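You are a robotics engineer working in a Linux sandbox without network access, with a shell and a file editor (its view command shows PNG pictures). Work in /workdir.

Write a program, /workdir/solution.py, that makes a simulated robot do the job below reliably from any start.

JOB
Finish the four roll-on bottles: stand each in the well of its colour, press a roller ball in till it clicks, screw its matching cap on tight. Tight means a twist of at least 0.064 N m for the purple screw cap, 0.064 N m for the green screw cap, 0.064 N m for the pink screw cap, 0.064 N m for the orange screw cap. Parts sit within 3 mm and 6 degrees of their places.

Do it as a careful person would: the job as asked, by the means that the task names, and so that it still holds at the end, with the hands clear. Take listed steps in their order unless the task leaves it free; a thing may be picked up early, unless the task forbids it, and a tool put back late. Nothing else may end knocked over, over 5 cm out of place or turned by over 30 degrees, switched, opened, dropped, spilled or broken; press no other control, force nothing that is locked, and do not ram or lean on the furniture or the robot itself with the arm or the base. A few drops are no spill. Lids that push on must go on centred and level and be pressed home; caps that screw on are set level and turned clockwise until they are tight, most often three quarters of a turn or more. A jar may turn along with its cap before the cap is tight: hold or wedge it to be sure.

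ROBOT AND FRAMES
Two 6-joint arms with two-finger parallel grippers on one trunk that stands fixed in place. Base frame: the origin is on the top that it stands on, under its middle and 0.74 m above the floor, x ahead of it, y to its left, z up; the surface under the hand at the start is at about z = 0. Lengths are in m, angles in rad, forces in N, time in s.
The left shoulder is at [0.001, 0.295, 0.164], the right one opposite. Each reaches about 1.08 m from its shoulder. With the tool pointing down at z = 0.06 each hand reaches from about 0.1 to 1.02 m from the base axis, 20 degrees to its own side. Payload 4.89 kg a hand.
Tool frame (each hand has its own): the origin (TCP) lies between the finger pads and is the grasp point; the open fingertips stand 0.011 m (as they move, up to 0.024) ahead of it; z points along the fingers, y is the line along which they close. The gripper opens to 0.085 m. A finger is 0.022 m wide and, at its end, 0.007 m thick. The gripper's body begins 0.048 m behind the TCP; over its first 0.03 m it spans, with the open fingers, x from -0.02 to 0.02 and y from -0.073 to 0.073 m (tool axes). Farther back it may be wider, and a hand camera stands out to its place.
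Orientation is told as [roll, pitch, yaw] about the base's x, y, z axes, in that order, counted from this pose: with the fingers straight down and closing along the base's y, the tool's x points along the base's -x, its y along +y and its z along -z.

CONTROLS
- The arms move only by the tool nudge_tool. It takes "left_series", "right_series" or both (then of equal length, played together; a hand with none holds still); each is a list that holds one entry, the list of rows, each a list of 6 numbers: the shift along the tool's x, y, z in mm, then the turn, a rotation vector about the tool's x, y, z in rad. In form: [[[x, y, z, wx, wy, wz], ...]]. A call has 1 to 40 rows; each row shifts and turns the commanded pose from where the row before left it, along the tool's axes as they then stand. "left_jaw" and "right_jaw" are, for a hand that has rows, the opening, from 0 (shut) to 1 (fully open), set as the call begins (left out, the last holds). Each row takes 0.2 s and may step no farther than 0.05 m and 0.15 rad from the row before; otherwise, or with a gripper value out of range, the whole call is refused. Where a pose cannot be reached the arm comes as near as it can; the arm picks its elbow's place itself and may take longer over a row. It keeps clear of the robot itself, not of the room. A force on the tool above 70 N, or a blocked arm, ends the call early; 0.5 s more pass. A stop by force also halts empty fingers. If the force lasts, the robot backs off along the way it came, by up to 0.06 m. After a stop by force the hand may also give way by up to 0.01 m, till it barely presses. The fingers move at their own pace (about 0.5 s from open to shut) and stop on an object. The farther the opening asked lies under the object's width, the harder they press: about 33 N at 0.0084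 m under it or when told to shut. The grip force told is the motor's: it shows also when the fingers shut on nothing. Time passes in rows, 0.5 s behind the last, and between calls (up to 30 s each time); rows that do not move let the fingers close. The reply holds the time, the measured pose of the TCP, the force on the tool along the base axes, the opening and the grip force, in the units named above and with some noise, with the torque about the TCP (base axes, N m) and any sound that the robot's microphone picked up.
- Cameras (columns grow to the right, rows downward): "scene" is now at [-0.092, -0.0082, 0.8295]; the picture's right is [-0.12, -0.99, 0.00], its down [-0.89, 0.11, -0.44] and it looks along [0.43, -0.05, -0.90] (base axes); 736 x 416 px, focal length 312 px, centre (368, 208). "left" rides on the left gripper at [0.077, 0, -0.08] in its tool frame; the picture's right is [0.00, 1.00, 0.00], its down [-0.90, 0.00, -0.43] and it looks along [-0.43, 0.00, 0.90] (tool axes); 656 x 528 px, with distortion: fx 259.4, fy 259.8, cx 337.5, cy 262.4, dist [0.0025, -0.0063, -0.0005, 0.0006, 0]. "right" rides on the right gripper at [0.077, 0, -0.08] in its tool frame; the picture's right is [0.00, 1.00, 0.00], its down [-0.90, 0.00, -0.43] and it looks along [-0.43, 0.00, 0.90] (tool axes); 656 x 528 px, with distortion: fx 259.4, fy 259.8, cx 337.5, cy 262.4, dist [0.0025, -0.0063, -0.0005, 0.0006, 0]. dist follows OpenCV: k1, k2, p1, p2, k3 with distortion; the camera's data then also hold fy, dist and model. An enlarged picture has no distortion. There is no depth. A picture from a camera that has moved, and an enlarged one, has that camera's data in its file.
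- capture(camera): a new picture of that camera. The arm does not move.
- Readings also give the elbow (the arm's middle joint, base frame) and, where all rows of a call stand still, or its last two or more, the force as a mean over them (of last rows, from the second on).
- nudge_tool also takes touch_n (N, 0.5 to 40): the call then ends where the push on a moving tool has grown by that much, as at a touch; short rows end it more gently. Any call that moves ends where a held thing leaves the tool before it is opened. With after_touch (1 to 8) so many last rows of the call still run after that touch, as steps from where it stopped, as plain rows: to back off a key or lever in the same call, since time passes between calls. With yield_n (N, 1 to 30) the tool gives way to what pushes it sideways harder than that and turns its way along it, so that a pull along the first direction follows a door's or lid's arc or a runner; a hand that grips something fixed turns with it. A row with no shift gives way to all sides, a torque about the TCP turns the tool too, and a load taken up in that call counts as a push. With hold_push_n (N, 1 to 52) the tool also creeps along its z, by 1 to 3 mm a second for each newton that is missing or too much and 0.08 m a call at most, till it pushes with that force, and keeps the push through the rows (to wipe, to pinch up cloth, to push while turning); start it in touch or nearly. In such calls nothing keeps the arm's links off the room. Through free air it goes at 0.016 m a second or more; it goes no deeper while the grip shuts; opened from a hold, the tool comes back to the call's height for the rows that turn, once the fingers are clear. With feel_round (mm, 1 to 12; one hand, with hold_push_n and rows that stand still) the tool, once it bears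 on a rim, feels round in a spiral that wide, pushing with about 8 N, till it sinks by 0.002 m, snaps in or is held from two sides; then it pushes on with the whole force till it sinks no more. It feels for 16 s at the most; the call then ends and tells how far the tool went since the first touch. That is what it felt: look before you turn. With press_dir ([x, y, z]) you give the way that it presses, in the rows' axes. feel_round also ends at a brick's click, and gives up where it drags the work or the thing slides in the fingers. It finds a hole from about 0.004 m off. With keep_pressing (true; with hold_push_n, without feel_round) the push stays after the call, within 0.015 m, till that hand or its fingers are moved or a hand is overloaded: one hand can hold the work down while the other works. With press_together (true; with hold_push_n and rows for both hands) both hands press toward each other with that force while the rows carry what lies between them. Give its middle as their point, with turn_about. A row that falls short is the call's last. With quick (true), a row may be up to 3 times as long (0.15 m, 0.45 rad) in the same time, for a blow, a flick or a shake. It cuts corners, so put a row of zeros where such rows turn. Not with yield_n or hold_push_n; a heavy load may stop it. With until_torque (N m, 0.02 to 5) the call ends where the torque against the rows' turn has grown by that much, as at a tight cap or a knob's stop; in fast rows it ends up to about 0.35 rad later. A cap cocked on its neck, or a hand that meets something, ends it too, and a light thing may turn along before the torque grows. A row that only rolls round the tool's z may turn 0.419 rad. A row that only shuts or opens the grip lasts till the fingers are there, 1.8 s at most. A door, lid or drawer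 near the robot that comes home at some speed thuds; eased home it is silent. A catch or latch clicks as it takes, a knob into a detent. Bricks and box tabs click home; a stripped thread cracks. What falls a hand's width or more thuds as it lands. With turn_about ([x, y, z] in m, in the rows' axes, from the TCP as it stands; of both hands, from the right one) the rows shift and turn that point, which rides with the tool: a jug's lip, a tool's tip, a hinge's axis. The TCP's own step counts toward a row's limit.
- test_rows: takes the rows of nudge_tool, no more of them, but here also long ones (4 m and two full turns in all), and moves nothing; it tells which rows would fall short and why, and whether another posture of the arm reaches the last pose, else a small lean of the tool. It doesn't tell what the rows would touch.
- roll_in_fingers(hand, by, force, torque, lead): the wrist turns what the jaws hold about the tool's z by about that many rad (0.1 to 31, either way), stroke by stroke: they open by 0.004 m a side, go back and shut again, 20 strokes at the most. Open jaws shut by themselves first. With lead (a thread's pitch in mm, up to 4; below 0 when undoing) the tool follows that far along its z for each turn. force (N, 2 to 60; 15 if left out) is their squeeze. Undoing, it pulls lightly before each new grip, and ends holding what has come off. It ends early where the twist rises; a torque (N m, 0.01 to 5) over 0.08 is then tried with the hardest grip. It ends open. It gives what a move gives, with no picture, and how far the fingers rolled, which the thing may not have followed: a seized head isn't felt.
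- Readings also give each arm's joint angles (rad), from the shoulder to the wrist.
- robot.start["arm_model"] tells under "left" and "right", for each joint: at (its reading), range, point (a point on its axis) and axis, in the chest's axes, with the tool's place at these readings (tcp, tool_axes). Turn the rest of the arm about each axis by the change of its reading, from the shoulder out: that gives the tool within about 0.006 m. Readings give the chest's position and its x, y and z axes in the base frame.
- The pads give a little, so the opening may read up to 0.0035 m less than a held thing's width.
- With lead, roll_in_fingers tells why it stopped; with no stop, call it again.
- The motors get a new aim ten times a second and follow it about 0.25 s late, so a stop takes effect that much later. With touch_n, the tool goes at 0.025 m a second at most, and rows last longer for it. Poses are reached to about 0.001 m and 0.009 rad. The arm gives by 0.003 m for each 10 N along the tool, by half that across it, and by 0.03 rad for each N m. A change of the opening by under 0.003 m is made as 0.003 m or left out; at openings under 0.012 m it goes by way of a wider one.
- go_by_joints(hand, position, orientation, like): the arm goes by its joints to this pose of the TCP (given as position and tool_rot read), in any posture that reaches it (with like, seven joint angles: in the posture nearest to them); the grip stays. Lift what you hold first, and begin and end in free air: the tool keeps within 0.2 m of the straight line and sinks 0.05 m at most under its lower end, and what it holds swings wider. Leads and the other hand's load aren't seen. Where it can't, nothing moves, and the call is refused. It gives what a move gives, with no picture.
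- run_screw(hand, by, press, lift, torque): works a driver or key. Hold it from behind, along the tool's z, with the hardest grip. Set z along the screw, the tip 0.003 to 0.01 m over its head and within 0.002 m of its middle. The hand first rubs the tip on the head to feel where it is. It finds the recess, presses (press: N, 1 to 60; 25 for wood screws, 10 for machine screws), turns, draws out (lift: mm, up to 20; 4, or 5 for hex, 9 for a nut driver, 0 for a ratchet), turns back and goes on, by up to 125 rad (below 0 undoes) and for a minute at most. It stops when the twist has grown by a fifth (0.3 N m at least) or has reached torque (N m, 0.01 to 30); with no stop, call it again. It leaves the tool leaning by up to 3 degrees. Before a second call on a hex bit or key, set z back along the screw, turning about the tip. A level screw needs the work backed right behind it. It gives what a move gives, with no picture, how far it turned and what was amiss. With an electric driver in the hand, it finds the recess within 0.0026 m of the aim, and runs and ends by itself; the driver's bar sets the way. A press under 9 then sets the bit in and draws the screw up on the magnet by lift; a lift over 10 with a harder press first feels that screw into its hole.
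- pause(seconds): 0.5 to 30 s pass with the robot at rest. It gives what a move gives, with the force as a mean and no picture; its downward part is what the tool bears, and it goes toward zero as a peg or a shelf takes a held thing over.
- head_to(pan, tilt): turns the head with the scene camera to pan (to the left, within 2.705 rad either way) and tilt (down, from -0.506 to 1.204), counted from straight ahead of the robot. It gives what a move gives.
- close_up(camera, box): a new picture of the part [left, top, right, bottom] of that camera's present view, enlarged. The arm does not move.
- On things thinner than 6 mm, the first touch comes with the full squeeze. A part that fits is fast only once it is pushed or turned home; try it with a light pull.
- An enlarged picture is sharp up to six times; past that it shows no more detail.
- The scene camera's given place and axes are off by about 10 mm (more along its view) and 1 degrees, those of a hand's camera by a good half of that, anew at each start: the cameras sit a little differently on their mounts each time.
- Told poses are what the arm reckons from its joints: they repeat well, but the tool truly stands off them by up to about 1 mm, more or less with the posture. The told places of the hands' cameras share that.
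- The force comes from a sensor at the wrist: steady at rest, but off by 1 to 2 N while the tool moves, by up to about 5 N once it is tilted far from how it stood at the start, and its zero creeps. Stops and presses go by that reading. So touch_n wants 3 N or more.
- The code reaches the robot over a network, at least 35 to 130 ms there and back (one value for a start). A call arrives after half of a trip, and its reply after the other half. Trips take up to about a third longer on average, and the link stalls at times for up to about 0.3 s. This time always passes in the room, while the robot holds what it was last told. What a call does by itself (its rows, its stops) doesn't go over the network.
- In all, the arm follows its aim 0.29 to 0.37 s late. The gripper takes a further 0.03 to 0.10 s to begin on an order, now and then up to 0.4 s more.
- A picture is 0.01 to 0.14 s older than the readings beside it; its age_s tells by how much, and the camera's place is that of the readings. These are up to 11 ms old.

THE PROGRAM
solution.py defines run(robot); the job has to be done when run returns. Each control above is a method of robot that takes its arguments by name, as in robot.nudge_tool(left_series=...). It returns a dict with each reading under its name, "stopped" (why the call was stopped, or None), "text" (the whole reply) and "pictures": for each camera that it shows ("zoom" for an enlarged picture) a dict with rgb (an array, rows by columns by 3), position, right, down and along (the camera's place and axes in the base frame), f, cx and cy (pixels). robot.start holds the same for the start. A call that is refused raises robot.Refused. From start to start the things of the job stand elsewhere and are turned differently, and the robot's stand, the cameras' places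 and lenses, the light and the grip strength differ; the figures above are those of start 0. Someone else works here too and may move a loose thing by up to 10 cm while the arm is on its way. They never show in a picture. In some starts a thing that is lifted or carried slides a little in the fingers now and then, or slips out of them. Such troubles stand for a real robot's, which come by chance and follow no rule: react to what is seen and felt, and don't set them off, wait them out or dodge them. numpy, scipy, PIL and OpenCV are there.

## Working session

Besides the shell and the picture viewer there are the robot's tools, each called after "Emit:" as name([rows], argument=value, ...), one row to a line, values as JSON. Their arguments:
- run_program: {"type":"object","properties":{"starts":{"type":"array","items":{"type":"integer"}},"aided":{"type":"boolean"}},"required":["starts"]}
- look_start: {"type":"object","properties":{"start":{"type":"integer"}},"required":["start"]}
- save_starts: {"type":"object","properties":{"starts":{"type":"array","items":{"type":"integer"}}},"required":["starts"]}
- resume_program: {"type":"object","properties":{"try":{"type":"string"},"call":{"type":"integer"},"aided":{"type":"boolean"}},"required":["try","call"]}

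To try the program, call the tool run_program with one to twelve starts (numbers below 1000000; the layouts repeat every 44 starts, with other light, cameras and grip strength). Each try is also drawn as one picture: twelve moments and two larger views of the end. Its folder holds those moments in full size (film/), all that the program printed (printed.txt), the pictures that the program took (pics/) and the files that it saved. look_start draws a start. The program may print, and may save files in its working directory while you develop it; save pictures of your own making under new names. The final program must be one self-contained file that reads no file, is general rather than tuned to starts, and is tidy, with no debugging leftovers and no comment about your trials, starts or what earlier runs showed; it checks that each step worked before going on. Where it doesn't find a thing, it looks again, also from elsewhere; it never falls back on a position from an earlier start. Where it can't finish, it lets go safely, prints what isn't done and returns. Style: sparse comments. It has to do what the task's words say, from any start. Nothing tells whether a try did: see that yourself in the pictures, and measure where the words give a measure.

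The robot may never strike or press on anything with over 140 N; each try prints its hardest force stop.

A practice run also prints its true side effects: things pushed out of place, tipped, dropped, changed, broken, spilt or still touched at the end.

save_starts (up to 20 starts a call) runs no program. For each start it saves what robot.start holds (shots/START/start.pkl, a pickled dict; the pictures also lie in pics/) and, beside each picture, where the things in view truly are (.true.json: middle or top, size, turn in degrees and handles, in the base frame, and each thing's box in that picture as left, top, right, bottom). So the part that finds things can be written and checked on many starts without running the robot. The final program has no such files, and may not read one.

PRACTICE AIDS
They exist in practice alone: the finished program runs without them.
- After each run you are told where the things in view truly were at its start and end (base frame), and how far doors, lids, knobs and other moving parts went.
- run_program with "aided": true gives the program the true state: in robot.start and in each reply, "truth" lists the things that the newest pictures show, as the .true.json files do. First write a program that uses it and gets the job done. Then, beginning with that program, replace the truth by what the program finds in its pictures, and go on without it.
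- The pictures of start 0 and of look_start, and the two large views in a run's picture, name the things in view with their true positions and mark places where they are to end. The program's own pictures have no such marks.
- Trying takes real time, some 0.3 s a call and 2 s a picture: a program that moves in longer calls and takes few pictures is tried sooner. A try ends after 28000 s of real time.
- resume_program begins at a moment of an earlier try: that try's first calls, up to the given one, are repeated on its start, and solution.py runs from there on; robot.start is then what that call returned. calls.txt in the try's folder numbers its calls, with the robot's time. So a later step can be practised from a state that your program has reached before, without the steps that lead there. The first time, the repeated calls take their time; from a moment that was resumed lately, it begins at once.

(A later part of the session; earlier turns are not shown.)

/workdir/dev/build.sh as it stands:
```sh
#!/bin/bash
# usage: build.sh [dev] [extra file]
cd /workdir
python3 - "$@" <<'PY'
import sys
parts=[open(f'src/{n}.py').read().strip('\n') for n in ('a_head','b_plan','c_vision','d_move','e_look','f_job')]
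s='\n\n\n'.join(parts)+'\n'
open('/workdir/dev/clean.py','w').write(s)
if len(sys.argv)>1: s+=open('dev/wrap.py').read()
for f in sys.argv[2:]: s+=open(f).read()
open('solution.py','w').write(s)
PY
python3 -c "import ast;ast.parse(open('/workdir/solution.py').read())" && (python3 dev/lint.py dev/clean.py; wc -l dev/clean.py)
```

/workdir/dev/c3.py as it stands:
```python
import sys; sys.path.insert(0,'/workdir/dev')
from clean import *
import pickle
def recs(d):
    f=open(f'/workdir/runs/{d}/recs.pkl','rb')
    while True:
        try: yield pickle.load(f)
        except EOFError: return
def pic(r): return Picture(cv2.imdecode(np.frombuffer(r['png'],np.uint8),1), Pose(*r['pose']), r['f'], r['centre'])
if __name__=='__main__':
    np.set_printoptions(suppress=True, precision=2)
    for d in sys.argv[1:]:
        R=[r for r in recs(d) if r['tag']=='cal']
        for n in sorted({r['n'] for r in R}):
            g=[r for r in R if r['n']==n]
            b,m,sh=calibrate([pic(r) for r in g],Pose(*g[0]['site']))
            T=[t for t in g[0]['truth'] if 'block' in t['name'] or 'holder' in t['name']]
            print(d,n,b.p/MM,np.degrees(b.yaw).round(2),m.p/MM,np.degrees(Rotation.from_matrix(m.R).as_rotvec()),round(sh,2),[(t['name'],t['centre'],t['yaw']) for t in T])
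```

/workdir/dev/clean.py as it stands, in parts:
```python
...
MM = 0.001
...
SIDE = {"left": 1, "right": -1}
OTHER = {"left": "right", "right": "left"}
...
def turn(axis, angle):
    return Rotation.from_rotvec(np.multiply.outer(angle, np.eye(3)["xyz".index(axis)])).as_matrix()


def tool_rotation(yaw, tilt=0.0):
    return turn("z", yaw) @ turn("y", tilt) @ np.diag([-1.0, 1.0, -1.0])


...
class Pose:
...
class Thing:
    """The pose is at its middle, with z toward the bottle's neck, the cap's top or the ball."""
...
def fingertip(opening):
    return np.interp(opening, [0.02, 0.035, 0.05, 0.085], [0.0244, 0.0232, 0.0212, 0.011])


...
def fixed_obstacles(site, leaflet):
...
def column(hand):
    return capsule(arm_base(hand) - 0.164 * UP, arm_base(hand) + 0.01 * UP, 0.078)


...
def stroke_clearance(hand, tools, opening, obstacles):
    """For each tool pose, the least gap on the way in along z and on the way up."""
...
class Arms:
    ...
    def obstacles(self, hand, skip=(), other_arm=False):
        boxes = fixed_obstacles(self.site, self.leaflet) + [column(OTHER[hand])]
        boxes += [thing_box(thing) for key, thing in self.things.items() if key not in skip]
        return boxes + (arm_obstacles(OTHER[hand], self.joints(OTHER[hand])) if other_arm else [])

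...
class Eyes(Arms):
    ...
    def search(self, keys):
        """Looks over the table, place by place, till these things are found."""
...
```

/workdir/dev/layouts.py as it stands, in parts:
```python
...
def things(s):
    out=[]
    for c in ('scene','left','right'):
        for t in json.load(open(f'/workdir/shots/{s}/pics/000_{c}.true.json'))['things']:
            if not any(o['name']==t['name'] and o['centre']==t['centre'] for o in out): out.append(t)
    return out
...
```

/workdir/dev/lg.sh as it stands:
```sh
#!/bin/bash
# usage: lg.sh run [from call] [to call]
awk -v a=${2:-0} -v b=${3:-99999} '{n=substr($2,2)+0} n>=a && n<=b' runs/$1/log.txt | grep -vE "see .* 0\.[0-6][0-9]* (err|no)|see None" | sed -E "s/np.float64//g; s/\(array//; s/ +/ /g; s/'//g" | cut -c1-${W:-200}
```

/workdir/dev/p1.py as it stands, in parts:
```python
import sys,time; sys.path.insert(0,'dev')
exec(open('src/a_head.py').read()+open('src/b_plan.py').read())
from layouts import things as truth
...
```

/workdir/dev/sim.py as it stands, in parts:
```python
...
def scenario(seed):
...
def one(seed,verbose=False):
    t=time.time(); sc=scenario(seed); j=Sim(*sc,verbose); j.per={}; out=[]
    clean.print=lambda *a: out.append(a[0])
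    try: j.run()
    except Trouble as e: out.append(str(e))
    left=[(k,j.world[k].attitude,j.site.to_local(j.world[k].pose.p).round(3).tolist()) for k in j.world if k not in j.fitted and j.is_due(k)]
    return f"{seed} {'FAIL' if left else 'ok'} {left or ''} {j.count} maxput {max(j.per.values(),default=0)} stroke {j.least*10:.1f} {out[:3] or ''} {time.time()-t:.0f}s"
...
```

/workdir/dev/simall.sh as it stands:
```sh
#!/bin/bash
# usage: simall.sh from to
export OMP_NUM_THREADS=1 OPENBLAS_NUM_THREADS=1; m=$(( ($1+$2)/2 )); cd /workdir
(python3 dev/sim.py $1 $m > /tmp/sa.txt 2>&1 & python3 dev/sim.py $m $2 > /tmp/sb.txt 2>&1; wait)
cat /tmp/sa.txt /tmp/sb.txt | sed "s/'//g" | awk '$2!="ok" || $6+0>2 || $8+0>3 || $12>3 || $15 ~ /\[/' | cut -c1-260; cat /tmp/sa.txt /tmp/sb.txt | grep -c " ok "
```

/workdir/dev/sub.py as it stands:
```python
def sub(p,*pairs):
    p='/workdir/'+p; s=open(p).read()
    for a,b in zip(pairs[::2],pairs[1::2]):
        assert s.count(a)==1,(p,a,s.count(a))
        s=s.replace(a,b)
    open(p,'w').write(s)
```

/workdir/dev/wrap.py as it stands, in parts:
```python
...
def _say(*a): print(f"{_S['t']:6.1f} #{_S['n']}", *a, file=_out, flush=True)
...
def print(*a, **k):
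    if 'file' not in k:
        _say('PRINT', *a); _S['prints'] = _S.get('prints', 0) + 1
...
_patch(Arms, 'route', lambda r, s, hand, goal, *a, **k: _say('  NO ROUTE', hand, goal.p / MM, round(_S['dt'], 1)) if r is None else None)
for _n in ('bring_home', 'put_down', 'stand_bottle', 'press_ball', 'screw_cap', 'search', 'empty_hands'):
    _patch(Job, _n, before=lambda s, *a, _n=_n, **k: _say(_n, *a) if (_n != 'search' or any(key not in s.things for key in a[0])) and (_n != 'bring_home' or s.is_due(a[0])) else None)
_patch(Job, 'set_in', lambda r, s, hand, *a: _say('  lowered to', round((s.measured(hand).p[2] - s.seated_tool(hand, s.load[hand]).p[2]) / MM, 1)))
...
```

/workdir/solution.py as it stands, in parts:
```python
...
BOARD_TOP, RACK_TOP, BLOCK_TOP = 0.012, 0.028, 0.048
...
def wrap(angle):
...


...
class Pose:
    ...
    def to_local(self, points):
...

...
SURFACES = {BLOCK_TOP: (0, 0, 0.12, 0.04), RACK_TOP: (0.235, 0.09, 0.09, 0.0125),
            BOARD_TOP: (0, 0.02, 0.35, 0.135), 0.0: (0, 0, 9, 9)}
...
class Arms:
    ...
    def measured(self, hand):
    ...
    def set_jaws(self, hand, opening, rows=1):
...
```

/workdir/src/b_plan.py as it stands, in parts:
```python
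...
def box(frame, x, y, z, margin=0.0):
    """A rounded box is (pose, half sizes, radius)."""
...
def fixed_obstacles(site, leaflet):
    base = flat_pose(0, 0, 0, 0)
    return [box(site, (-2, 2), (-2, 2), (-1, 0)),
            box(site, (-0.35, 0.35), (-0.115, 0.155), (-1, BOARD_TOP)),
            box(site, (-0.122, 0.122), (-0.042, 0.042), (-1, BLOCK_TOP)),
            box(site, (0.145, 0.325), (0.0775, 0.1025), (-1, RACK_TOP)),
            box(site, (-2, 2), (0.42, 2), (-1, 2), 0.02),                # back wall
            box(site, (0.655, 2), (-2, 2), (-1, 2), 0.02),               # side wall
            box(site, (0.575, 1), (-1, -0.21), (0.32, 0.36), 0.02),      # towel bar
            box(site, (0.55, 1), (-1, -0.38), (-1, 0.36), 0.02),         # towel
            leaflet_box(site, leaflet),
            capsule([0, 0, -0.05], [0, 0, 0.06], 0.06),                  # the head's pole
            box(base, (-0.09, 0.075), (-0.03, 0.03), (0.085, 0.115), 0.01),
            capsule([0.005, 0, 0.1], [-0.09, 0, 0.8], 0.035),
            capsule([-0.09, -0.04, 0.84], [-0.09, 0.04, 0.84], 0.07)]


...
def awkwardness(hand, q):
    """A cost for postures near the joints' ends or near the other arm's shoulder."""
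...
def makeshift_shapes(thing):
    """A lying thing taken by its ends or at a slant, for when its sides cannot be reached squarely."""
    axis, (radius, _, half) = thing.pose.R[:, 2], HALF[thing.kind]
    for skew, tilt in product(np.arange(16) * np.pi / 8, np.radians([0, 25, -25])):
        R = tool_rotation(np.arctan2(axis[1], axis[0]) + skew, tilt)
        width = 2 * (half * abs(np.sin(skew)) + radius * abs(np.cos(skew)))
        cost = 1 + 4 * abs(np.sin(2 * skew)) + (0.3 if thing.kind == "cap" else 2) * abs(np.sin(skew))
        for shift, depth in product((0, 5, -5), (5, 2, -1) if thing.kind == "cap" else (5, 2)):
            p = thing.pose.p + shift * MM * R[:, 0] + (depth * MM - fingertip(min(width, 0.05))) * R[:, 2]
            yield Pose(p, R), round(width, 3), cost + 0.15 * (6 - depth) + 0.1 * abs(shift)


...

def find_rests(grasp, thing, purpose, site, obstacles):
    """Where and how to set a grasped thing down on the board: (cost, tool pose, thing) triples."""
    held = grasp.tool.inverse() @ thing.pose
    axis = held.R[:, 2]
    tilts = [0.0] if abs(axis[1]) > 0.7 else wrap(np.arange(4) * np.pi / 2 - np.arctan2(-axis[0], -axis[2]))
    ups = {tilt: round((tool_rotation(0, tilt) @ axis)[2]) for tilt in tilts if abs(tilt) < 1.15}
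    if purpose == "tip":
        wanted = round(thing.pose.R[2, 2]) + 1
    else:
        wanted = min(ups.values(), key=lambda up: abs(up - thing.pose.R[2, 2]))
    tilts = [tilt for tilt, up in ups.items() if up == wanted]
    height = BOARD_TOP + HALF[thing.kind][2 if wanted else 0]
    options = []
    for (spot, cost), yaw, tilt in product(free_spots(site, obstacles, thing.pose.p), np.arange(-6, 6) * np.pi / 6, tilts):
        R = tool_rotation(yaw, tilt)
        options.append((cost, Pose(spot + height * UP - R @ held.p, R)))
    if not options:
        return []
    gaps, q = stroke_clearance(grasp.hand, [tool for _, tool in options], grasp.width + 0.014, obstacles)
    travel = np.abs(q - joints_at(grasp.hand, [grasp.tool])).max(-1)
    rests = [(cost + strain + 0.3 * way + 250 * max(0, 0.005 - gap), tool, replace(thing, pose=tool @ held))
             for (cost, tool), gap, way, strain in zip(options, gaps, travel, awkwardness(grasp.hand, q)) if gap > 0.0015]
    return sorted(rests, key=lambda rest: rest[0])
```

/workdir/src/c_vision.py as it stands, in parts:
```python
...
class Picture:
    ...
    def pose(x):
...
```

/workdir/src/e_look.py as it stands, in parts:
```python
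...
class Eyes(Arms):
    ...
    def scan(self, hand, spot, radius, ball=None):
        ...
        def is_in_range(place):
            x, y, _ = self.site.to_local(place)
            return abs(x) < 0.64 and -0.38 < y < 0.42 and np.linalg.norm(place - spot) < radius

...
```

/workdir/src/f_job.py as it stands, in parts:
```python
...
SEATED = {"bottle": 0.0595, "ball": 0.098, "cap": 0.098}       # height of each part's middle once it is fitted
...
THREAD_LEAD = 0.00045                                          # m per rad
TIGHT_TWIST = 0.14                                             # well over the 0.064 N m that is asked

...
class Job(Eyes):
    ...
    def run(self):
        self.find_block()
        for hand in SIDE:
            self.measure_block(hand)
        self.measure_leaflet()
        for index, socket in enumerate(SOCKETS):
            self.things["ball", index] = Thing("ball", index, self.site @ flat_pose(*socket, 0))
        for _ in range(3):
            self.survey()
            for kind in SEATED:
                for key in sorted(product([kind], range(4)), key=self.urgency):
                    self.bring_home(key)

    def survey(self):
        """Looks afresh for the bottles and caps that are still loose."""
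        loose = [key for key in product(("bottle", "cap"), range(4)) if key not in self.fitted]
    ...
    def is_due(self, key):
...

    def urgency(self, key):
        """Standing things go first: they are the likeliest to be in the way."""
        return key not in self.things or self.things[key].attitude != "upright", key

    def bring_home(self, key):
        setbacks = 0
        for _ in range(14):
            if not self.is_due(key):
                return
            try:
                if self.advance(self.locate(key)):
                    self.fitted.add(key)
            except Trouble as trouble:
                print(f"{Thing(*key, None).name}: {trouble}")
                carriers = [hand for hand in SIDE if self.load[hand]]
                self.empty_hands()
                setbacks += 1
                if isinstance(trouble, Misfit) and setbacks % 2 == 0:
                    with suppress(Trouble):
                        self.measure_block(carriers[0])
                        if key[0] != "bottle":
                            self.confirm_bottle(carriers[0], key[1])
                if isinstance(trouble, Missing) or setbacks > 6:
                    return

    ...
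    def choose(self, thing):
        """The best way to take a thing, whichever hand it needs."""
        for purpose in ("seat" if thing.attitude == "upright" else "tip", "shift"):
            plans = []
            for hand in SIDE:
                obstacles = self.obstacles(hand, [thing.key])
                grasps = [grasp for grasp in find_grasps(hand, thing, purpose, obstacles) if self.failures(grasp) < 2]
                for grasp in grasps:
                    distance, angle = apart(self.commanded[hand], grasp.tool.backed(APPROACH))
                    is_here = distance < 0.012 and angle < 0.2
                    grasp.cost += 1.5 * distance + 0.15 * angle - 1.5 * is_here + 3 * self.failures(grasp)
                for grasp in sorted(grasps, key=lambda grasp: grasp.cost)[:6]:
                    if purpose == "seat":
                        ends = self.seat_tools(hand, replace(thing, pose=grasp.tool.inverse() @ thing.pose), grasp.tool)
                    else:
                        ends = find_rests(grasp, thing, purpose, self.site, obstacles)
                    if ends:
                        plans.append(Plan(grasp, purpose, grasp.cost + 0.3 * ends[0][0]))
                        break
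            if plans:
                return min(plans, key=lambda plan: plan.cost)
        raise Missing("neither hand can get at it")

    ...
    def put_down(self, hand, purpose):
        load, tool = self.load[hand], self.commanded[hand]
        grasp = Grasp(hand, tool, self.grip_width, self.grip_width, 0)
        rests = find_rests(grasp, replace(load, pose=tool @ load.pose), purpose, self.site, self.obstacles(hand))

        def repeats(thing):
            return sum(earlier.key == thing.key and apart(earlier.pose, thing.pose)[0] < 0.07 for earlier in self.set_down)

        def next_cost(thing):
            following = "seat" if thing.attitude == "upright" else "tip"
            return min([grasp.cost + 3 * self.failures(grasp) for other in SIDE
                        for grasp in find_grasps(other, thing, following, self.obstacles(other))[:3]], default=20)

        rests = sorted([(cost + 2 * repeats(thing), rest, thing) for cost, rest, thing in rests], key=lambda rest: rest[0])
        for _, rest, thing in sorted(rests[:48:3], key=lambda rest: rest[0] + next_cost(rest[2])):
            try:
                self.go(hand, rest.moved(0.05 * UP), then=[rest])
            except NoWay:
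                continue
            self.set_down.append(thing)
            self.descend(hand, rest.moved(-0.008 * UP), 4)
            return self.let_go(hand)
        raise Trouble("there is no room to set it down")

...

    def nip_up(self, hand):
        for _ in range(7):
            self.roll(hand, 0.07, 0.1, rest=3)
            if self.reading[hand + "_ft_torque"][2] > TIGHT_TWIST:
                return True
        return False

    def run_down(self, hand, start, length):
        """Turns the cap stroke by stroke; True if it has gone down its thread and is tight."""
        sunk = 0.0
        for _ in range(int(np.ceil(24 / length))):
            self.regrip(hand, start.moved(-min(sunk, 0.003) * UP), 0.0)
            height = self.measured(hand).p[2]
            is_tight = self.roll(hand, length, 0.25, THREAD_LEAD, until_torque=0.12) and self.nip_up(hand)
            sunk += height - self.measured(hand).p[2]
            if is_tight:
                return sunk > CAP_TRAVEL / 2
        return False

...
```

View /workdir/dev/m.png

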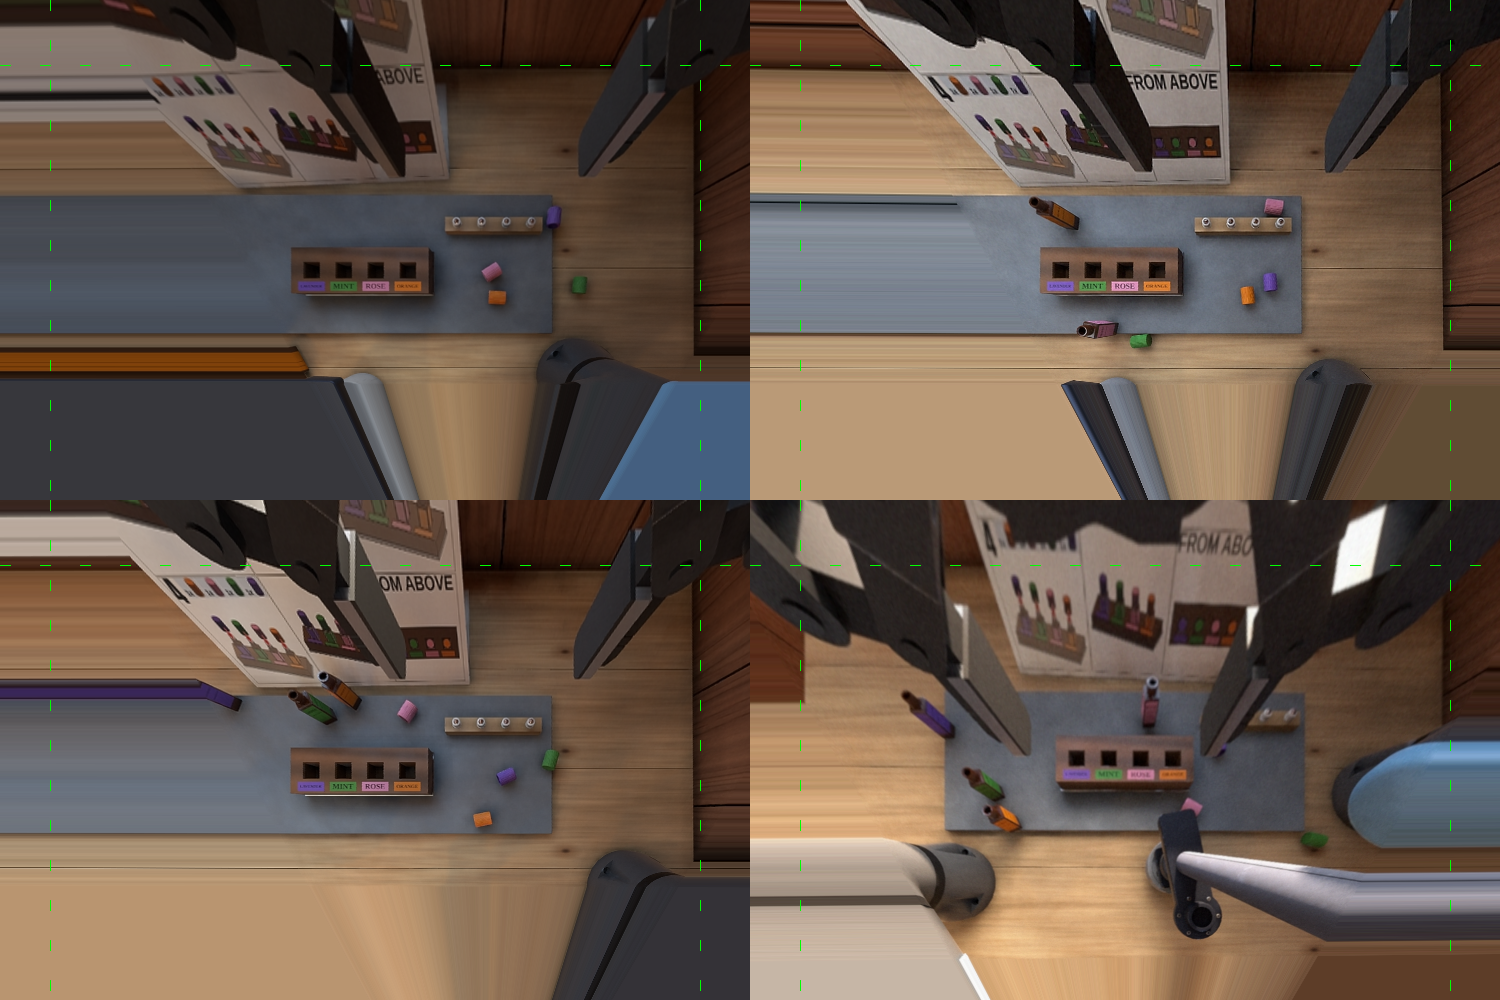

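```bash
cd /workdir && python3 - <<'E'
import sys; sys.path.insert(0,'dev')
from sub import sub
sub('src/b_plan.py','''            box(site, (-2, 2), (0.42, 2), (-1, 2), 0.02),                # back wall
            box(site, (0.655, 2), (-2, 2), (-1, 2), 0.02),               # side wall
''','''            box(site, (-2, 2), (0.422, 2), (-1, 2)),                     # the walls, given a wider berth higher up
            box(site, (-2, 2), (0.42, 2), (0.14, 2), 0.02),
            box(site, (0.649, 2), (-2, 2), (-1, 2)),
            box(site, (0.655, 2), (-2, 2), (0.14, 2), 0.02),
''',
'np.radians([0, 25, -25])','np.radians([0, 20, -20, 40, -40])',
'def find_rests(grasp, thing, purpose, site, obstacles):','def find_rests(grasp, thing, purpose, site, obstacles, margin):',
'awkwardness(grasp.hand, q)) if gap > 0.0015]','awkwardness(grasp.hand, q)) if gap > margin]')
sub('src/f_job.py','find_rests(grasp, thing, purpose, self.site, obstacles)','find_rests(grasp, thing, purpose, self.site, obstacles, 0.0015)',
'purpose, self.site, self.obstacles(hand))','purpose, self.site, self.obstacles(hand), 0.0)')
sub('src/e_look.py','abs(x) < 0.64 and -0.38 < y < 0.42','abs(x) < 0.66 and -0.38 < y < 0.43')
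E
dev/build.sh; grep -n " 4 {}" runs/027_start21/log.txt | head -8 | cut -c1-110
cat > /tmp/w.py <<'E'
import sys; sys.path.insert(0,'/workdir/dev')
import sim
from sim import *
old=sim.scenario
for seed,(x,y,yaw) in product((30,21,33),((0.638,0.045,90),(0.638,0.25,90),(0.638,-0.1,90),(0.45,0.41,0),(-0.45,0.41,0),(-0.6,0.0,90))):
    def sc(seed):
        start,site,leaflet,world=old(seed)
        world['cap',0]=Thing('cap',0,site@Pose(np.array([x,y,0.012]),turn('z',np.radians(yaw))@turn('y',np.pi/2)))
        return start,site,leaflet,world
    sim.scenario=sc
    sys.stdout.write(f"{x,y} "+one(seed)[:170]+'\n')
E
OMP_NUM_THREADS=1 python3 /tmp/w.py
```

```text
longest line 133
1738 dev/clean.py
108: 194.7 #164     r 4 {} [255.2 -10.5 121.9] F [-1.6, -2.3, 28.9] Tz 0.04 w 0.014 ['heard: snap']
119: 220.0 #182     r 4 {} [263.4 -65.9 121.2] F [-2.6, -5.0, 28.5] Tz 0.03 w 0.014 ['heard: snap']
143: 301.2 #231     r 4 {} [242.9  98.9 117.4] F [0.7, 0.6, -1.1] Tz 0.04 w 0.0239 []
144: 302.7 #232     r 4 {} [242.7  98.7 117.4] F [-0.7, 3.5, 0.0] Tz 0.15 w 0.0239 []
169: 405.2 #292     r 4 {} [249.1  44.1 117.7] F [1.6, 0.2, 0.2] Tz 0.02 w 0.0236 []
170: 406.7 #293     r 4 {} [249.   43.7 117.7] F [-0.7, 2.0, 0.2] Tz 0.13 w 0.0236 []
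171: 408.2 #294     r 4 {} [249.   43.6 117.7] F [0.9, -0.6, 0.0] Tz 0.42 w 0.0236 []
202: 512.4 #357     r 4 {} [255.9 -12.5 117.3] F [0.7, 0.7, -0.1] Tz 0.04 w 0.0236 []
(0.638, 0.045) 30 FAIL [(('cap', 0), 'lying', [0.638, 0.045, 0.012])] {'put': 8, 'noway': 0, 'short': 0, 'rows': 1119} maxput 2 stroke 5.4 ['purple cap: neither hand can get at it', 'pu
(0.638, 0.25) 30 ok  {'put': 10, 'noway': 0, 'short': 0, 'rows': 1362} maxput 2 stroke 5.4  10s
(0.638, -0.1) 30 FAIL [(('cap', 0), 'lying', [0.638, -0.1, 0.012])] {'put': 8, 'noway': 0, 'short': 0, 'rows': 1122} maxput 2 stroke 5.4 ['purple cap: neither hand can get at it', 'pur
(0.45, 0.41) 30 ok  {'put': 10, 'noway': 0, 'short': 0, 'rows': 1325} maxput 2 stroke 5.4  10s
(-0.45, 0.41) 30 ok  {'put': 10, 'noway': 0, 'short': 0, 'rows': 1316} maxput 2 stroke 5.3  10s
(-0.6, 0.0) 30 ok  {'put': 9, 'noway': 0, 'short': 0, 'rows': 1213} maxput 2 stroke 5.3  9s
(0.638, 0.045) 21 ok  {'put': 6, 'noway': 0, 'short': 0, 'rows': 1049} maxput 2 stroke 5.3  6s
(0.638, 0.25) 21 ok  {'put': 6, 'noway': 0, 'short': 0, 'rows': 1083} maxput 2 stroke 5.3  6s
(0.638, -0.1) 21 FAIL [(('cap', 0), 'lying', [0.638, -0.1, 0.012])] {'put': 4, 'noway': 0, 'short': 0, 'rows': 845} maxput 2 stroke 5.3 ['purple cap: neither hand can get at it', 'purp
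(0.45, 0.41) 21 ok  {'put': 6, 'noway': 0, 'short': 0, 'rows': 1085} maxput 2 stroke 5.3  6s
(-0.45, 0.41) 21 ok  {'put': 6, 'noway': 0, 'short': 0, 'rows': 1136} maxput 2 stroke 5.3  7s
(-0.6, 0.0) 21 ok  {'put': 5, 'noway': 0, 'short': 0, 'rows': 1037} maxput 2 stroke 5.3  5s
(0.638, 0.045) 33 FAIL [(('cap', 0), 'lying', [0.638, 0.045, 0.012])] {'put': 4, 'noway': 0, 'short': 0, 'rows': 1010} maxput 2 stroke 5.4 ['purple cap: neither hand can get at it', 'pu
(0.638, 0.25) 33 ok  {'put': 6, 'noway': 0, 'short': 0, 'rows': 1370} maxput 2 stroke 5.4  8s
(0.638, -0.1) 33 FAIL [(('cap', 0), 'lying', [0.638, -0.1, 0.012])] {'put': 4, 'noway': 0, 'short': 0, 'rows': 1021} maxput 2 stroke 5.4 ['purple cap: neither hand can get at it', 'pur
(0.45, 0.41) 33 FAIL [(('cap', 0), 'lying', [0.45, 0.41, 0.012])] {'put': 4, 'noway': 0, 'short': 0, 'rows': 993} maxput 2 stroke 5.4 ['purple cap: neither hand can get at it', 'purpl
(-0.45, 0.41) 33 ok  {'put': 6, 'noway': 0, 'short': 0, 'rows': 1171} maxput 2 stroke 5.3  6s
(-0.6, 0.0) 33 ok  {'put': 5, 'noway': 0, 'short': 0, 'rows': 1119} maxput 2 stroke 5.3  6s
```

```bash
cd /workdir && cat > /tmp/w2.py <<'E'
import sys; sys.path.insert(0,'/workdir/dev')
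from sim import *
for seed,(x,y,yaw) in [(30,(0.638,0.045,90)),(30,(0.638,-0.1,90)),(33,(0.638,0.045,90)),(33,(0.45,0.41,0))]:
    start,site,leaflet,world=scenario(seed)
    thing=Thing('cap',0,site@Pose(np.array([x,y,0.012]),turn('z',np.radians(yaw))@turn('y',np.pi/2)))
    axis=thing.pose.R[:,2]
    for hand in SIDE:
        obs=fixed_obstacles(site,leaflet)+[column(OTHER[hand])]
        res=[]
        for skew in np.arange(16)*np.pi/8:
            width = 2 * (0.0155 * abs(np.sin(skew)) + 0.012 * abs(np.cos(skew)))
            P=list(product(range(-70,71,10),(0,15,-15),(0,5,-5),(5,-1)))
            tools=[]
            for tilt,roll,shift,depth in P:
                R=tool_rotation(np.arctan2(axis[1],axis[0])+skew,np.radians(tilt))@turn('x',np.radians(roll))
                tools.append(Pose(thing.pose.p+shift*MM*R[:,0]+(depth*MM-fingertip(width))*R[:,2],R))
            g,q=stroke_clearance(hand,tools,width+0.007,obs)
            res+=[(round(a*1000,1),round(np.degrees(skew)),*p) for a,p in zip(g,P)]
        print(seed,x,y,hand,[tuple(map(float,r)) for r in sorted(res)[::-1][:4]],sum(r[0]>1.5 for r in res))
E
OMP_NUM_THREADS=1 python3 /tmp/w2.py
```

```text
30 0.638 0.045 left [(-1000.0, 338.0, 70.0, 15.0, 5.0, 5.0), (-1000.0, 338.0, 70.0, 15.0, 5.0, -1.0), (-1000.0, 338.0, 70.0, 15.0, 0.0, 5.0), (-1000.0, 338.0, 70.0, 15.0, 0.0, -1.0)] 0
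30 0.638 0.045 right [(1.0, 270.0, -30.0, 15.0, 5.0, -1.0), (0.6, 68.0, 60.0, 15.0, 0.0, -1.0), (-0.1, 270.0, -40.0, 15.0, 5.0, -1.0), (-0.5, 247.0, -50.0, -15.0, -5.0, -1.0)] 0
30 0.638 -0.1 left [(-42.1, 247.0, -60.0, -15.0, 5.0, -1.0), (-42.1, 68.0, 60.0, 15.0, -5.0, -1.0), (-42.8, 247.0, -60.0, -15.0, 0.0, -1.0), (-42.8, 68.0, 60.0, 15.0, 0.0, -1.0)] 0
30 0.638 -0.1 right [(-8.6, 45.0, 60.0, 0.0, -5.0, -1.0), (-9.2, 22.0, 60.0, 15.0, -5.0, -1.0), (-9.3, 45.0, 70.0, 0.0, 0.0, -1.0), (-9.8, 202.0, -50.0, -15.0, 5.0, -1.0)] 0
33 0.638 0.045 left [(-4.7, 45.0, 60.0, 15.0, 0.0, -1.0), (-4.8, 68.0, 60.0, -15.0, -5.0, -1.0), (-5.0, 247.0, -50.0, 15.0, 5.0, -1.0), (-5.0, 68.0, 50.0, -15.0, -5.0, -1.0)] 0
33 0.638 0.045 right [(-13.6, 202.0, -60.0, -15.0, -5.0, -1.0), (-14.5, 45.0, 60.0, -15.0, -5.0, -1.0), (-15.2, 45.0, 60.0, -15.0, 0.0, -1.0), (-15.9, 45.0, 60.0, -15.0, -5.0, 5.0)] 0
33 0.45 0.41 left [(1.3, 90.0, -40.0, 0.0, 5.0, -1.0), (-0.0, 247.0, 50.0, 15.0, 5.0, -1.0), (-0.0, 68.0, -50.0, -15.0, -5.0, -1.0), (-0.6, 112.0, -40.0, 15.0, 5.0, -1.0)] 0
33 0.45 0.41 right [(-0.0, 90.0, -50.0, 15.0, 0.0, -1.0), (-0.1, 90.0, -40.0, 15.0, 5.0, -1.0), (-0.1, 90.0, -40.0, 0.0, 5.0, 5.0), (-0.1, 90.0, -40.0, -15.0, 5.0, -1.0)] 0
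```

```bash
cd /workdir && W=140 dev/lg.sh 027_start30 60 96 | grep -v " see "; cat > dev/mv.py <<'E'
import sys,glob,re; sys.path.insert(0,'/workdir/dev')
from c3 import *
N={'lav':'purple','min':'green','ros':'pink','ora':'orange','pur':'purple','gre':'green','pin':'pink'}
for d in sys.argv[1:]:
    d=d.split('/')[-1]; log=open(f'runs/{d}/log.txt').read().split('\n'); first={}; cur=None
    for l in log:
        m=re.search(r'plan (\w+ \w+)',l)
        if m: cur=m[1]
        if "'touch_n': 7" in l: first.setdefault(cur,int(re.search(r'#(\d+)',l)[1]))
    last={}
    for r in recs(d):
        for t in r['truth']:
            if 'oil b' in t['name'] or 'screw' in t['name']:
                n=N[t['name'][:3]]+(' cap' if 'screw' in t['name'] else ' bottle')
                if r['n']<first.get(n,9999):
                    if n in last and np.linalg.norm(np.subtract(t['centre'],last[n][1]))>0.003: print(d,n,last[n],'->',r['n'],t['centre'],'picked',first.get(n))
                    last[n]=(r['n'],t['centre'])
E
python3 dev/mv.py runs/02[2347]_*
```

```text
 54.1 #62 bring_home (bottle, 1)
 54.1 #62 plan green bottle upright seat right cost 6.3 down -1.0 cpu 0.0
 60.6 #65 test_rows right hand would fall short: row 9 (row 9: the arm would meet the other arm; short by 0.006 m and 0.0 rad; no clear post
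 60.6 #66 test_rows right hand would fall short: row 19, 20 (row 19: the arm would meet the other arm; short by 0.004 m and 0.0 rad; no clea
 60.6 #67 test_rows right hand would fall short: row 19, 20 (row 19: the arm would meet the other arm; short by 0.004 m and 0.0 rad; no clea
 60.6 #67 NO ROUTE right [141.1 293.3 124.5] 0.0
 60.6 #68 test_rows right hand would fall short: row 9 (row 9: the arm would meet the other arm; short by 0.006 m and 0.0 rad; no clear post
 60.6 #69 test_rows right hand would fall short: row 19, 20 (row 19: the arm would meet the other arm; short by 0.004 m and 0.0 rad; no clea
 60.6 #70 test_rows right hand would fall short: row 19, 20 (row 19: the arm would meet the other arm; short by 0.004 m and 0.0 rad; no clea
 60.6 #70 NO ROUTE right [141.1 293.3 124.5] 0.0
 60.6 #70 plan green bottle upright seat right cost 7.0 down -1.0 cpu 0.0
 60.6 #71 test_rows right hand would fall short: row 20 (row 20: the arm would meet the other arm; short by 0.006 m and 0.035 rad; no clear 
 60.6 #72 test_rows right hand would fall short: row 34, 35 (row 34: the arm would meet the other arm; short by 0.004 m and 0.035 rad; no cl
 60.6 #73 test_rows right hand would fall short: row 34, 35 (row 34: the arm would meet the other arm; short by 0.004 m and 0.035 rad; no cl
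 60.6 #73 NO ROUTE right [141.1 293.3 124.5] 0.0
 60.6 #74 test_rows right hand would fall short: row 20 (row 20: the arm would meet the other arm; short by 0.006 m and 0.035 rad; no clear 
 60.6 #75 test_rows right hand would fall short: row 34, 35 (row 34: the arm would meet the other arm; short by 0.004 m and 0.035 rad; no cl
 60.6 #76 test_rows right hand would fall short: row 34, 35 (row 34: the arm would meet the other arm; short by 0.004 m and 0.035 rad; no cl
 60.6 #76 NO ROUTE right [141.1 293.3 124.5] 0.1
 60.6 #76 plan green bottle upright shift right cost 4.9 down -0.97 cpu 0.1
 65.3 #81 plan green bottle upright shift right cost 2.7 down -0.97 cpu 0.1
 71.2 #84 r 12 {touch_n: 7} [145.5 295. 69.3] F [0.3, 0.0, 0.3] Tz -0.04 w 0.0408 []
 73.9 #86 put_down right shift
 80.9 #89 r 19 {touch_n: 4} [282.9 289.7 69.6] F [1.1, 0.2, 0.5] Tz -0.05 w 0.0248 [stopped in row 18 (right hand): the force on the tool ch
 83.7 #91 plan green bottle upright seat right cost 0.2 down -1.0 cpu 0.0
 85.0 #95 plan green bottle upright seat right cost -1.4 down -1.0 cpu 0.0Traceback (most recent call last):
  File "/workdir/dev/mv.py", line 11, in <module>
    for r in recs(d):
             ~~~~^^^
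  File "/workdir/dev/c3.py", line 5, in recs
    f=open(f'/workdir/runs/{d}/recs.pkl','rb')
FileNotFoundError: [Errno 2] No such file or directory: '/workdir/runs/022_start1/recs.pkl'
```

```bash
cd /workdir && python3 dev/mv.py $(ls runs/0*/recs.pkl | xargs -n1 dirname | grep -v 025_) 2>&1 | tail -30
```

```text
024_start14 pink cap (53, [0.212, -0.346, 0.024]) -> 64 [0.209, -0.345, 0.024] picked 321
024_start15 purple cap (62, [0.403, -0.055, 0.024]) -> 73 [0.4, -0.056, 0.024] picked 226
024_start15 pink cap (62, [0.488, -0.126, 0.024]) -> 73 [0.487, -0.123, 0.024] picked 348
024_start16 green cap (65, [0.42, -0.076, 0.024]) -> 76 [0.417, -0.077, 0.024] picked 292
024_start16 orange bottle (106, [0.114, 0.162, 0.013]) -> 109 [0.082, 0.227, 0.013] picked 118
024_start16 pink cap (53, [0.21, -0.362, 0.024]) -> 162 [0.208, -0.365, 0.024] picked 347
024_start17 green cap (59, [0.255, -0.335, 0.024]) -> 72 [0.255, -0.338, 0.024] picked 250
024_start18 green cap (54, [0.245, -0.296, 0.024]) -> 71 [0.246, -0.293, 0.024] picked 316
024_start18 pink cap (54, [0.279, -0.409, 0.024]) -> 71 [0.276, -0.408, 0.024] picked 390
024_start20 pink cap (56, [0.404, -0.341, 0.024]) -> 69 [0.401, -0.342, 0.024] picked 292
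024_start20 orange cap (56, [0.422, -0.058, 0.024]) -> 69 [0.419, -0.058, 0.024] picked 339
024_start7 pink cap (58, [0.247, 0.079, 0.024]) -> 69 [0.244, 0.078, 0.024] picked 306
024_start7 orange cap (58, [0.468, -0.169, 0.024]) -> 69 [0.465, -0.168, 0.024] picked 375
027_start21 purple cap (58, [0.268, -0.271, 0.024]) -> 69 [0.267, -0.268, 0.024] picked 195
027_start21 pink cap (58, [0.41, -0.261, 0.024]) -> 69 [0.407, -0.261, 0.024] picked 306
027_start21 orange cap (58, [0.238, -0.232, 0.024]) -> 69 [0.237, -0.229, 0.024] picked 373
027_start23 green cap (61, [0.404, 0.13, 0.024]) -> 74 [0.403, 0.127, 0.024] picked 293
027_start23 orange cap (61, [0.436, -0.088, 0.024]) -> 74 [0.433, -0.087, 0.024] picked 449
027_start26 purple cap (57, [0.237, -0.055, 0.024]) -> 68 [0.236, -0.052, 0.024] picked 209
027_start27 green cap (53, [0.389, -0.021, 0.024]) -> 66 [0.386, -0.02, 0.024] picked 270
027_start27 pink cap (53, [0.356, -0.117, 0.024]) -> 66 [0.357, -0.114, 0.024] picked 323
027_start27 orange cap (53, [0.232, -0.182, 0.024]) -> 66 [0.232, -0.179, 0.024] picked 376
027_start28 purple cap (67, [0.366, -0.062, 0.024]) -> 78 [0.363, -0.063, 0.024] picked 236
027_start28 pink cap (67, [0.338, -0.158, 0.024]) -> 78 [0.335, -0.159, 0.024] picked 356
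027_start29 orange cap (51, [0.4, -0.023, 0.024]) -> 64 [0.397, -0.022, 0.024] picked 362
027_start30 purple cap (81, [0.362, -0.36, 0.024]) -> 94 [0.313, -0.653, 0.012] picked None
027_start31 purple cap (57, [0.3, -0.205, 0.024]) -> 68 [0.297, -0.206, 0.024] picked 199
027_start31 green cap (57, [0.322, -0.29, 0.024]) -> 68 [0.321, -0.293, 0.024] picked 252
027_start31 orange cap (57, [0.225, -0.153, 0.024]) -> 68 [0.222, -0.153, 0.024] picked 367
027_start77 purple cap (66, [0.207, -0.13, 0.024]) -> 77 [0.207, -0.127, 0.024] picked 210
```

```bash
cd /workdir && python3 - <<'E'
import sys; sys.path.insert(0,'dev')
from sub import sub
sub('src/f_job.py','''            self.survey()
            for kind in SEATED:
                for key in sorted(product([kind], range(4)), key=self.urgency):
                    self.bring_home(key)
''','''            self.survey()
            for index in range(4):
                self.work_on(("cap", index), self.is_at_brink)
            for kind in SEATED:
                for key in sorted(product([kind], range(4)), key=self.urgency):
                    self.work_on(key, self.is_due)
''','''    def urgency(self, key):''','''    def is_at_brink(self, key):
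        """What lies on the very edge of the board may roll off at the first jolt."""
        if key not in self.things or self.things[key].attitude != "lying":
            return False
        (x, y, _), (mx, my, dx, dy) = self.site.to_local(self.things[key].pose.p), SURFACES[BOARD_TOP]
        return abs(min(dx - abs(x - mx), dy - abs(y - my))) < 0.007

    def urgency(self, key):''','''    def bring_home(self, key):
        setbacks = 0
        for _ in range(14):
            if not self.is_due(key):''','''    def work_on(self, key, as_long_as):
        setbacks = 0
        for _ in range(14):
            if not as_long_as(key):''',
'''        for purpose in ("seat" if thing.attitude == "upright" else "tip", "shift"):
''','''        best = ["tip"] if thing.attitude != "upright" else ["seat"] if self.is_due(thing.key) else []
        for purpose in best + ["shift"]:
''')
sub('dev/wrap.py',"('bring_home', 'put_down'","('work_on', 'put_down'","_say(_n, *a) if","_say(_n, *[getattr(x, '__name__', x) for x in a]) if","(_n != 'bring_home' or s.is_due(a[0]))","(_n != 'work_on' or a[1](a[0]))")
E
cat > dev/tq.py <<'E'

def run(robot):
    j = Job(robot); h = "right"; j.opening[h] = 0.0
    def step(a, n):
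        out = []
        for _ in range(n):
            j.roll(h, a, 0.1, rest=3); out.append(j.reading[h + "_ft_torque"][2])
        print(a, out, j.heard, j.measured(h).p[2])
    print(robot.start["t"], robot.start[h + "_ft_torque"])
    j.set_jaws(h, 0.036, rows=4); print("open", j.reading[h + "_ft_torque"]); j.set_jaws(h, 0.0, rows=4); print("shut", j.reading[h + "_ft_torque"])
    step(-0.03, 20)
    step(0.03, 24)
    step(0.07, 8)
    step(-0.05, 20)
E
dev/build.sh; cat dev/tq.py >> solution.py
```

```text
longest line 133
1748 dev/clean.py
```

Emit:
resume_program(try="027_start21", call=232, aided=true)

```text
start 21: the program crashed; ended at 303 s after 0 calls; force stops 0; side effects: ro lavender cap is still touched; picture: runs/028_start21/film.png
truly, at the start (base frame, m): lavender oil bottle middle [0.217, 0.342, 0.048], turned -179.0 degrees; mint oil bottle middle [0.339, 0.359, 0.048], turned 93.0 degrees; rose oil bottle middle [0.148, 0.022, 0.048], turned 174.0 degrees; orange oil bottle middle [0.34, 0.12, 0.048], turned -180.0 degrees; roller ball middle [0.361, -0.14, 0.031], turned -83.0 degrees; purple screw cap middle [0.268, -0.271, 0.024], turned -176.0 degrees; roller ball middle [0.366, -0.185, 0.031], turned -83.0 degrees; green screw cap middle [0.129, -0.038, 0.012], turned -167.0 degrees; roller ball middle [0.371, -0.23, 0.031], turned -83.0 degrees; pink screw cap middle [0.41, -0.261, 0.024], turned -125.0 degrees; roller ball middle [0.376, -0.275, 0.031], turned -83.0 degrees; orange screw cap middle [0.238, -0.232, 0.024], turned 38.0 degrees; roll-on bottle leaflet middle [0.525, 0.048, 0.133], turned -83.0 degrees
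truly, at the end (base frame, m): lavender oil bottle middle [0.243, 0.099, 0.06], turned -176.0 degrees; mint oil bottle middle [0.249, 0.044, 0.06], turned 97.0 degrees; rose oil bottle middle [0.255, -0.013, 0.06], turned -173.0 degrees; orange oil bottle middle [0.261, -0.068, 0.06], turned -173.0 degrees; purple screw cap middle [0.243, 0.099, 0.098], turned -179.0 degrees; roller ball middle [0.249, 0.044, 0.098], turned -77.0 degrees; green screw cap middle [0.129, -0.038, 0.012], turned -167.0 degrees; roller ball middle [0.255, -0.013, 0.098], turned -76.0 degrees; pink screw cap middle [0.407, -0.261, 0.024], turned 179.0 degrees; orange screw cap middle [0.237, -0.229, 0.024], turned 103.0 degrees; capping block middle [0.252, 0.016, 0.03], turned -83.0 degrees; grey work board middle [0.272, 0.018, 0.014], turned -83.0 degrees; roll-on bottle leaflet middle [0.525, 0.048, 0.133], turned -83.0 degrees
Traceback (most recent call last):
  File "solution.py", line 1751, in run
    j = Job(robot); h = "right"; j.opening[h] = 0.0
  File "solution.py", line 1307, in __init__
    super().__init__(robot)
    ~~~~~~~~~~~~~~~~^^^^^^^
  File "solution.py", line 1096, in __init__
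    self.mount = {hand: self.measured(hand).inverse() @ self.lens[hand].pose for hand in SIDE}
                                                        ~~~~~~~~~^^^^^^
KeyError: 'left'
```

```bash
cd /workdir && sed -i 's/j = Job(robot); h/j = Job.__new__(Job); Arms.__init__(j, robot); h/' dev/tq.py && dev/build.sh; cat dev/tq.py >> solution.py
```

```text
longest line 133
1748 dev/clean.py
```

Emit:
resume_program(try="027_start21", call=232, aided=true)

```text
start 21: the program ran to its end; ended at 416 s after 74 calls; force stops 0; side effects: ro lavender cap is still touched; picture: runs/029_start21/film.png
truly, at the start (base frame, m): lavender oil bottle middle [0.217, 0.342, 0.048], turned -179.0 degrees; mint oil bottle middle [0.339, 0.359, 0.048], turned 93.0 degrees; rose oil bottle middle [0.148, 0.022, 0.048], turned 174.0 degrees; orange oil bottle middle [0.34, 0.12, 0.048], turned -180.0 degrees; roller ball middle [0.361, -0.14, 0.031], turned -83.0 degrees; purple screw cap middle [0.268, -0.271, 0.024], turned -176.0 degrees; roller ball middle [0.366, -0.185, 0.031], turned -83.0 degrees; green screw cap middle [0.129, -0.038, 0.012], turned -167.0 degrees; roller ball middle [0.371, -0.23, 0.031], turned -83.0 degrees; pink screw cap middle [0.41, -0.261, 0.024], turned -125.0 degrees; roller ball middle [0.376, -0.275, 0.031], turned -83.0 degrees; orange screw cap middle [0.238, -0.232, 0.024], turned 38.0 degrees; roll-on bottle leaflet middle [0.525, 0.048, 0.133], turned -83.0 degrees
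truly, at the end (base frame, m): lavender oil bottle middle [0.243, 0.099, 0.06], turned -171.0 degrees; mint oil bottle middle [0.249, 0.044, 0.06], turned 97.0 degrees; rose oil bottle middle [0.255, -0.013, 0.06], turned -173.0 degrees; orange oil bottle middle [0.261, -0.068, 0.06], turned -173.0 degrees; purple screw cap middle [0.243, 0.099, 0.098], turned -124.0 degrees; roller ball middle [0.249, 0.044, 0.098], turned -77.0 degrees; green screw cap middle [0.129, -0.038, 0.012], turned -167.0 degrees; roller ball middle [0.255, -0.013, 0.098], turned -76.0 degrees; pink screw cap middle [0.407, -0.261, 0.024], turned 179.0 degrees; roller ball middle [0.261, -0.068, 0.098], turned -47.0 degrees; orange screw cap middle [0.237, -0.229, 0.024], turned 103.0 degrees; capping block middle [0.252, 0.016, 0.03], turned -83.0 degrees; grey work board middle [0.272, 0.018, 0.014], turned -83.0 degrees; roll-on bottle leaflet middle [0.525, 0.048, 0.133], turned -83.0 degrees
302.7 [0.04, 0.0, 0.15]
open [-0.2, 0.06, 0.02]
shut [-0.16, 0.05, 0.02]
-0.03 [0.0, 0.01, 0.03, -0.1, -0.09, -0.08, -0.09, -0.07, -0.06, -0.06, -0.05, -0.05, -0.03, -0.02, 0.0, 0.0, 0.01, 0.02, 0.01, 0.01]  0.1174
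0.03 [0.02, 0.04, 0.03, 0.05, 0.04, 0.03, 0.04, 0.08, 0.09, 0.09, 0.09, 0.08, 0.1, 0.1, 0.12, 0.14, 0.13, 0.14, 0.16, 0.15, 0.15, 0.3, 0.27, 0.25]  0.1172
0.07 [0.35, 0.43, 0.54, 0.46, 0.4, 0.34, 0.28, 0.26]  0.1171
-0.05 [0.04, 0.03, -0.08, -0.09, -0.08, -0.06, -0.04, -0.06, -0.04, 0.0, 0.01, 0.02, 0.02, 0.01, 0.01, 0.03, 0.02, 0.02, 0.03, 0.04]  0.1175
```

```bash
cd /workdir && python3 - <<'E'
import sys; sys.path.insert(0,'dev')
from sub import sub
sub('src/f_job.py','''    def nip_up(self, hand):
        for _ in range(7):
            self.roll(hand, 0.07, 0.1, rest=3)
            if self.reading[hand + "_ft_torque"][2] > TIGHT_TWIST:''','''    def twist(self, hand):
        return self.reading[hand + "_ft_torque"][2]

    def nip_up(self, hand, zero):
        for _ in range(9):
            self.roll(hand, 0.06, 0.1, rest=3)
            if self.twist(hand) - zero > TIGHT_TWIST:''',
'''            height = self.measured(hand).p[2]
''','''            height, zero = self.measured(hand).p[2], self.twist(hand)
''','self.nip_up(hand)','self.nip_up(hand, zero)','TIGHT_TWIST = 0.14 ','TIGHT_TWIST = 0.13 ')
E
dev/build.sh dev; dev/simall.sh 0 44
```

```text
longest line 133
1751 dev/clean.py
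44
```

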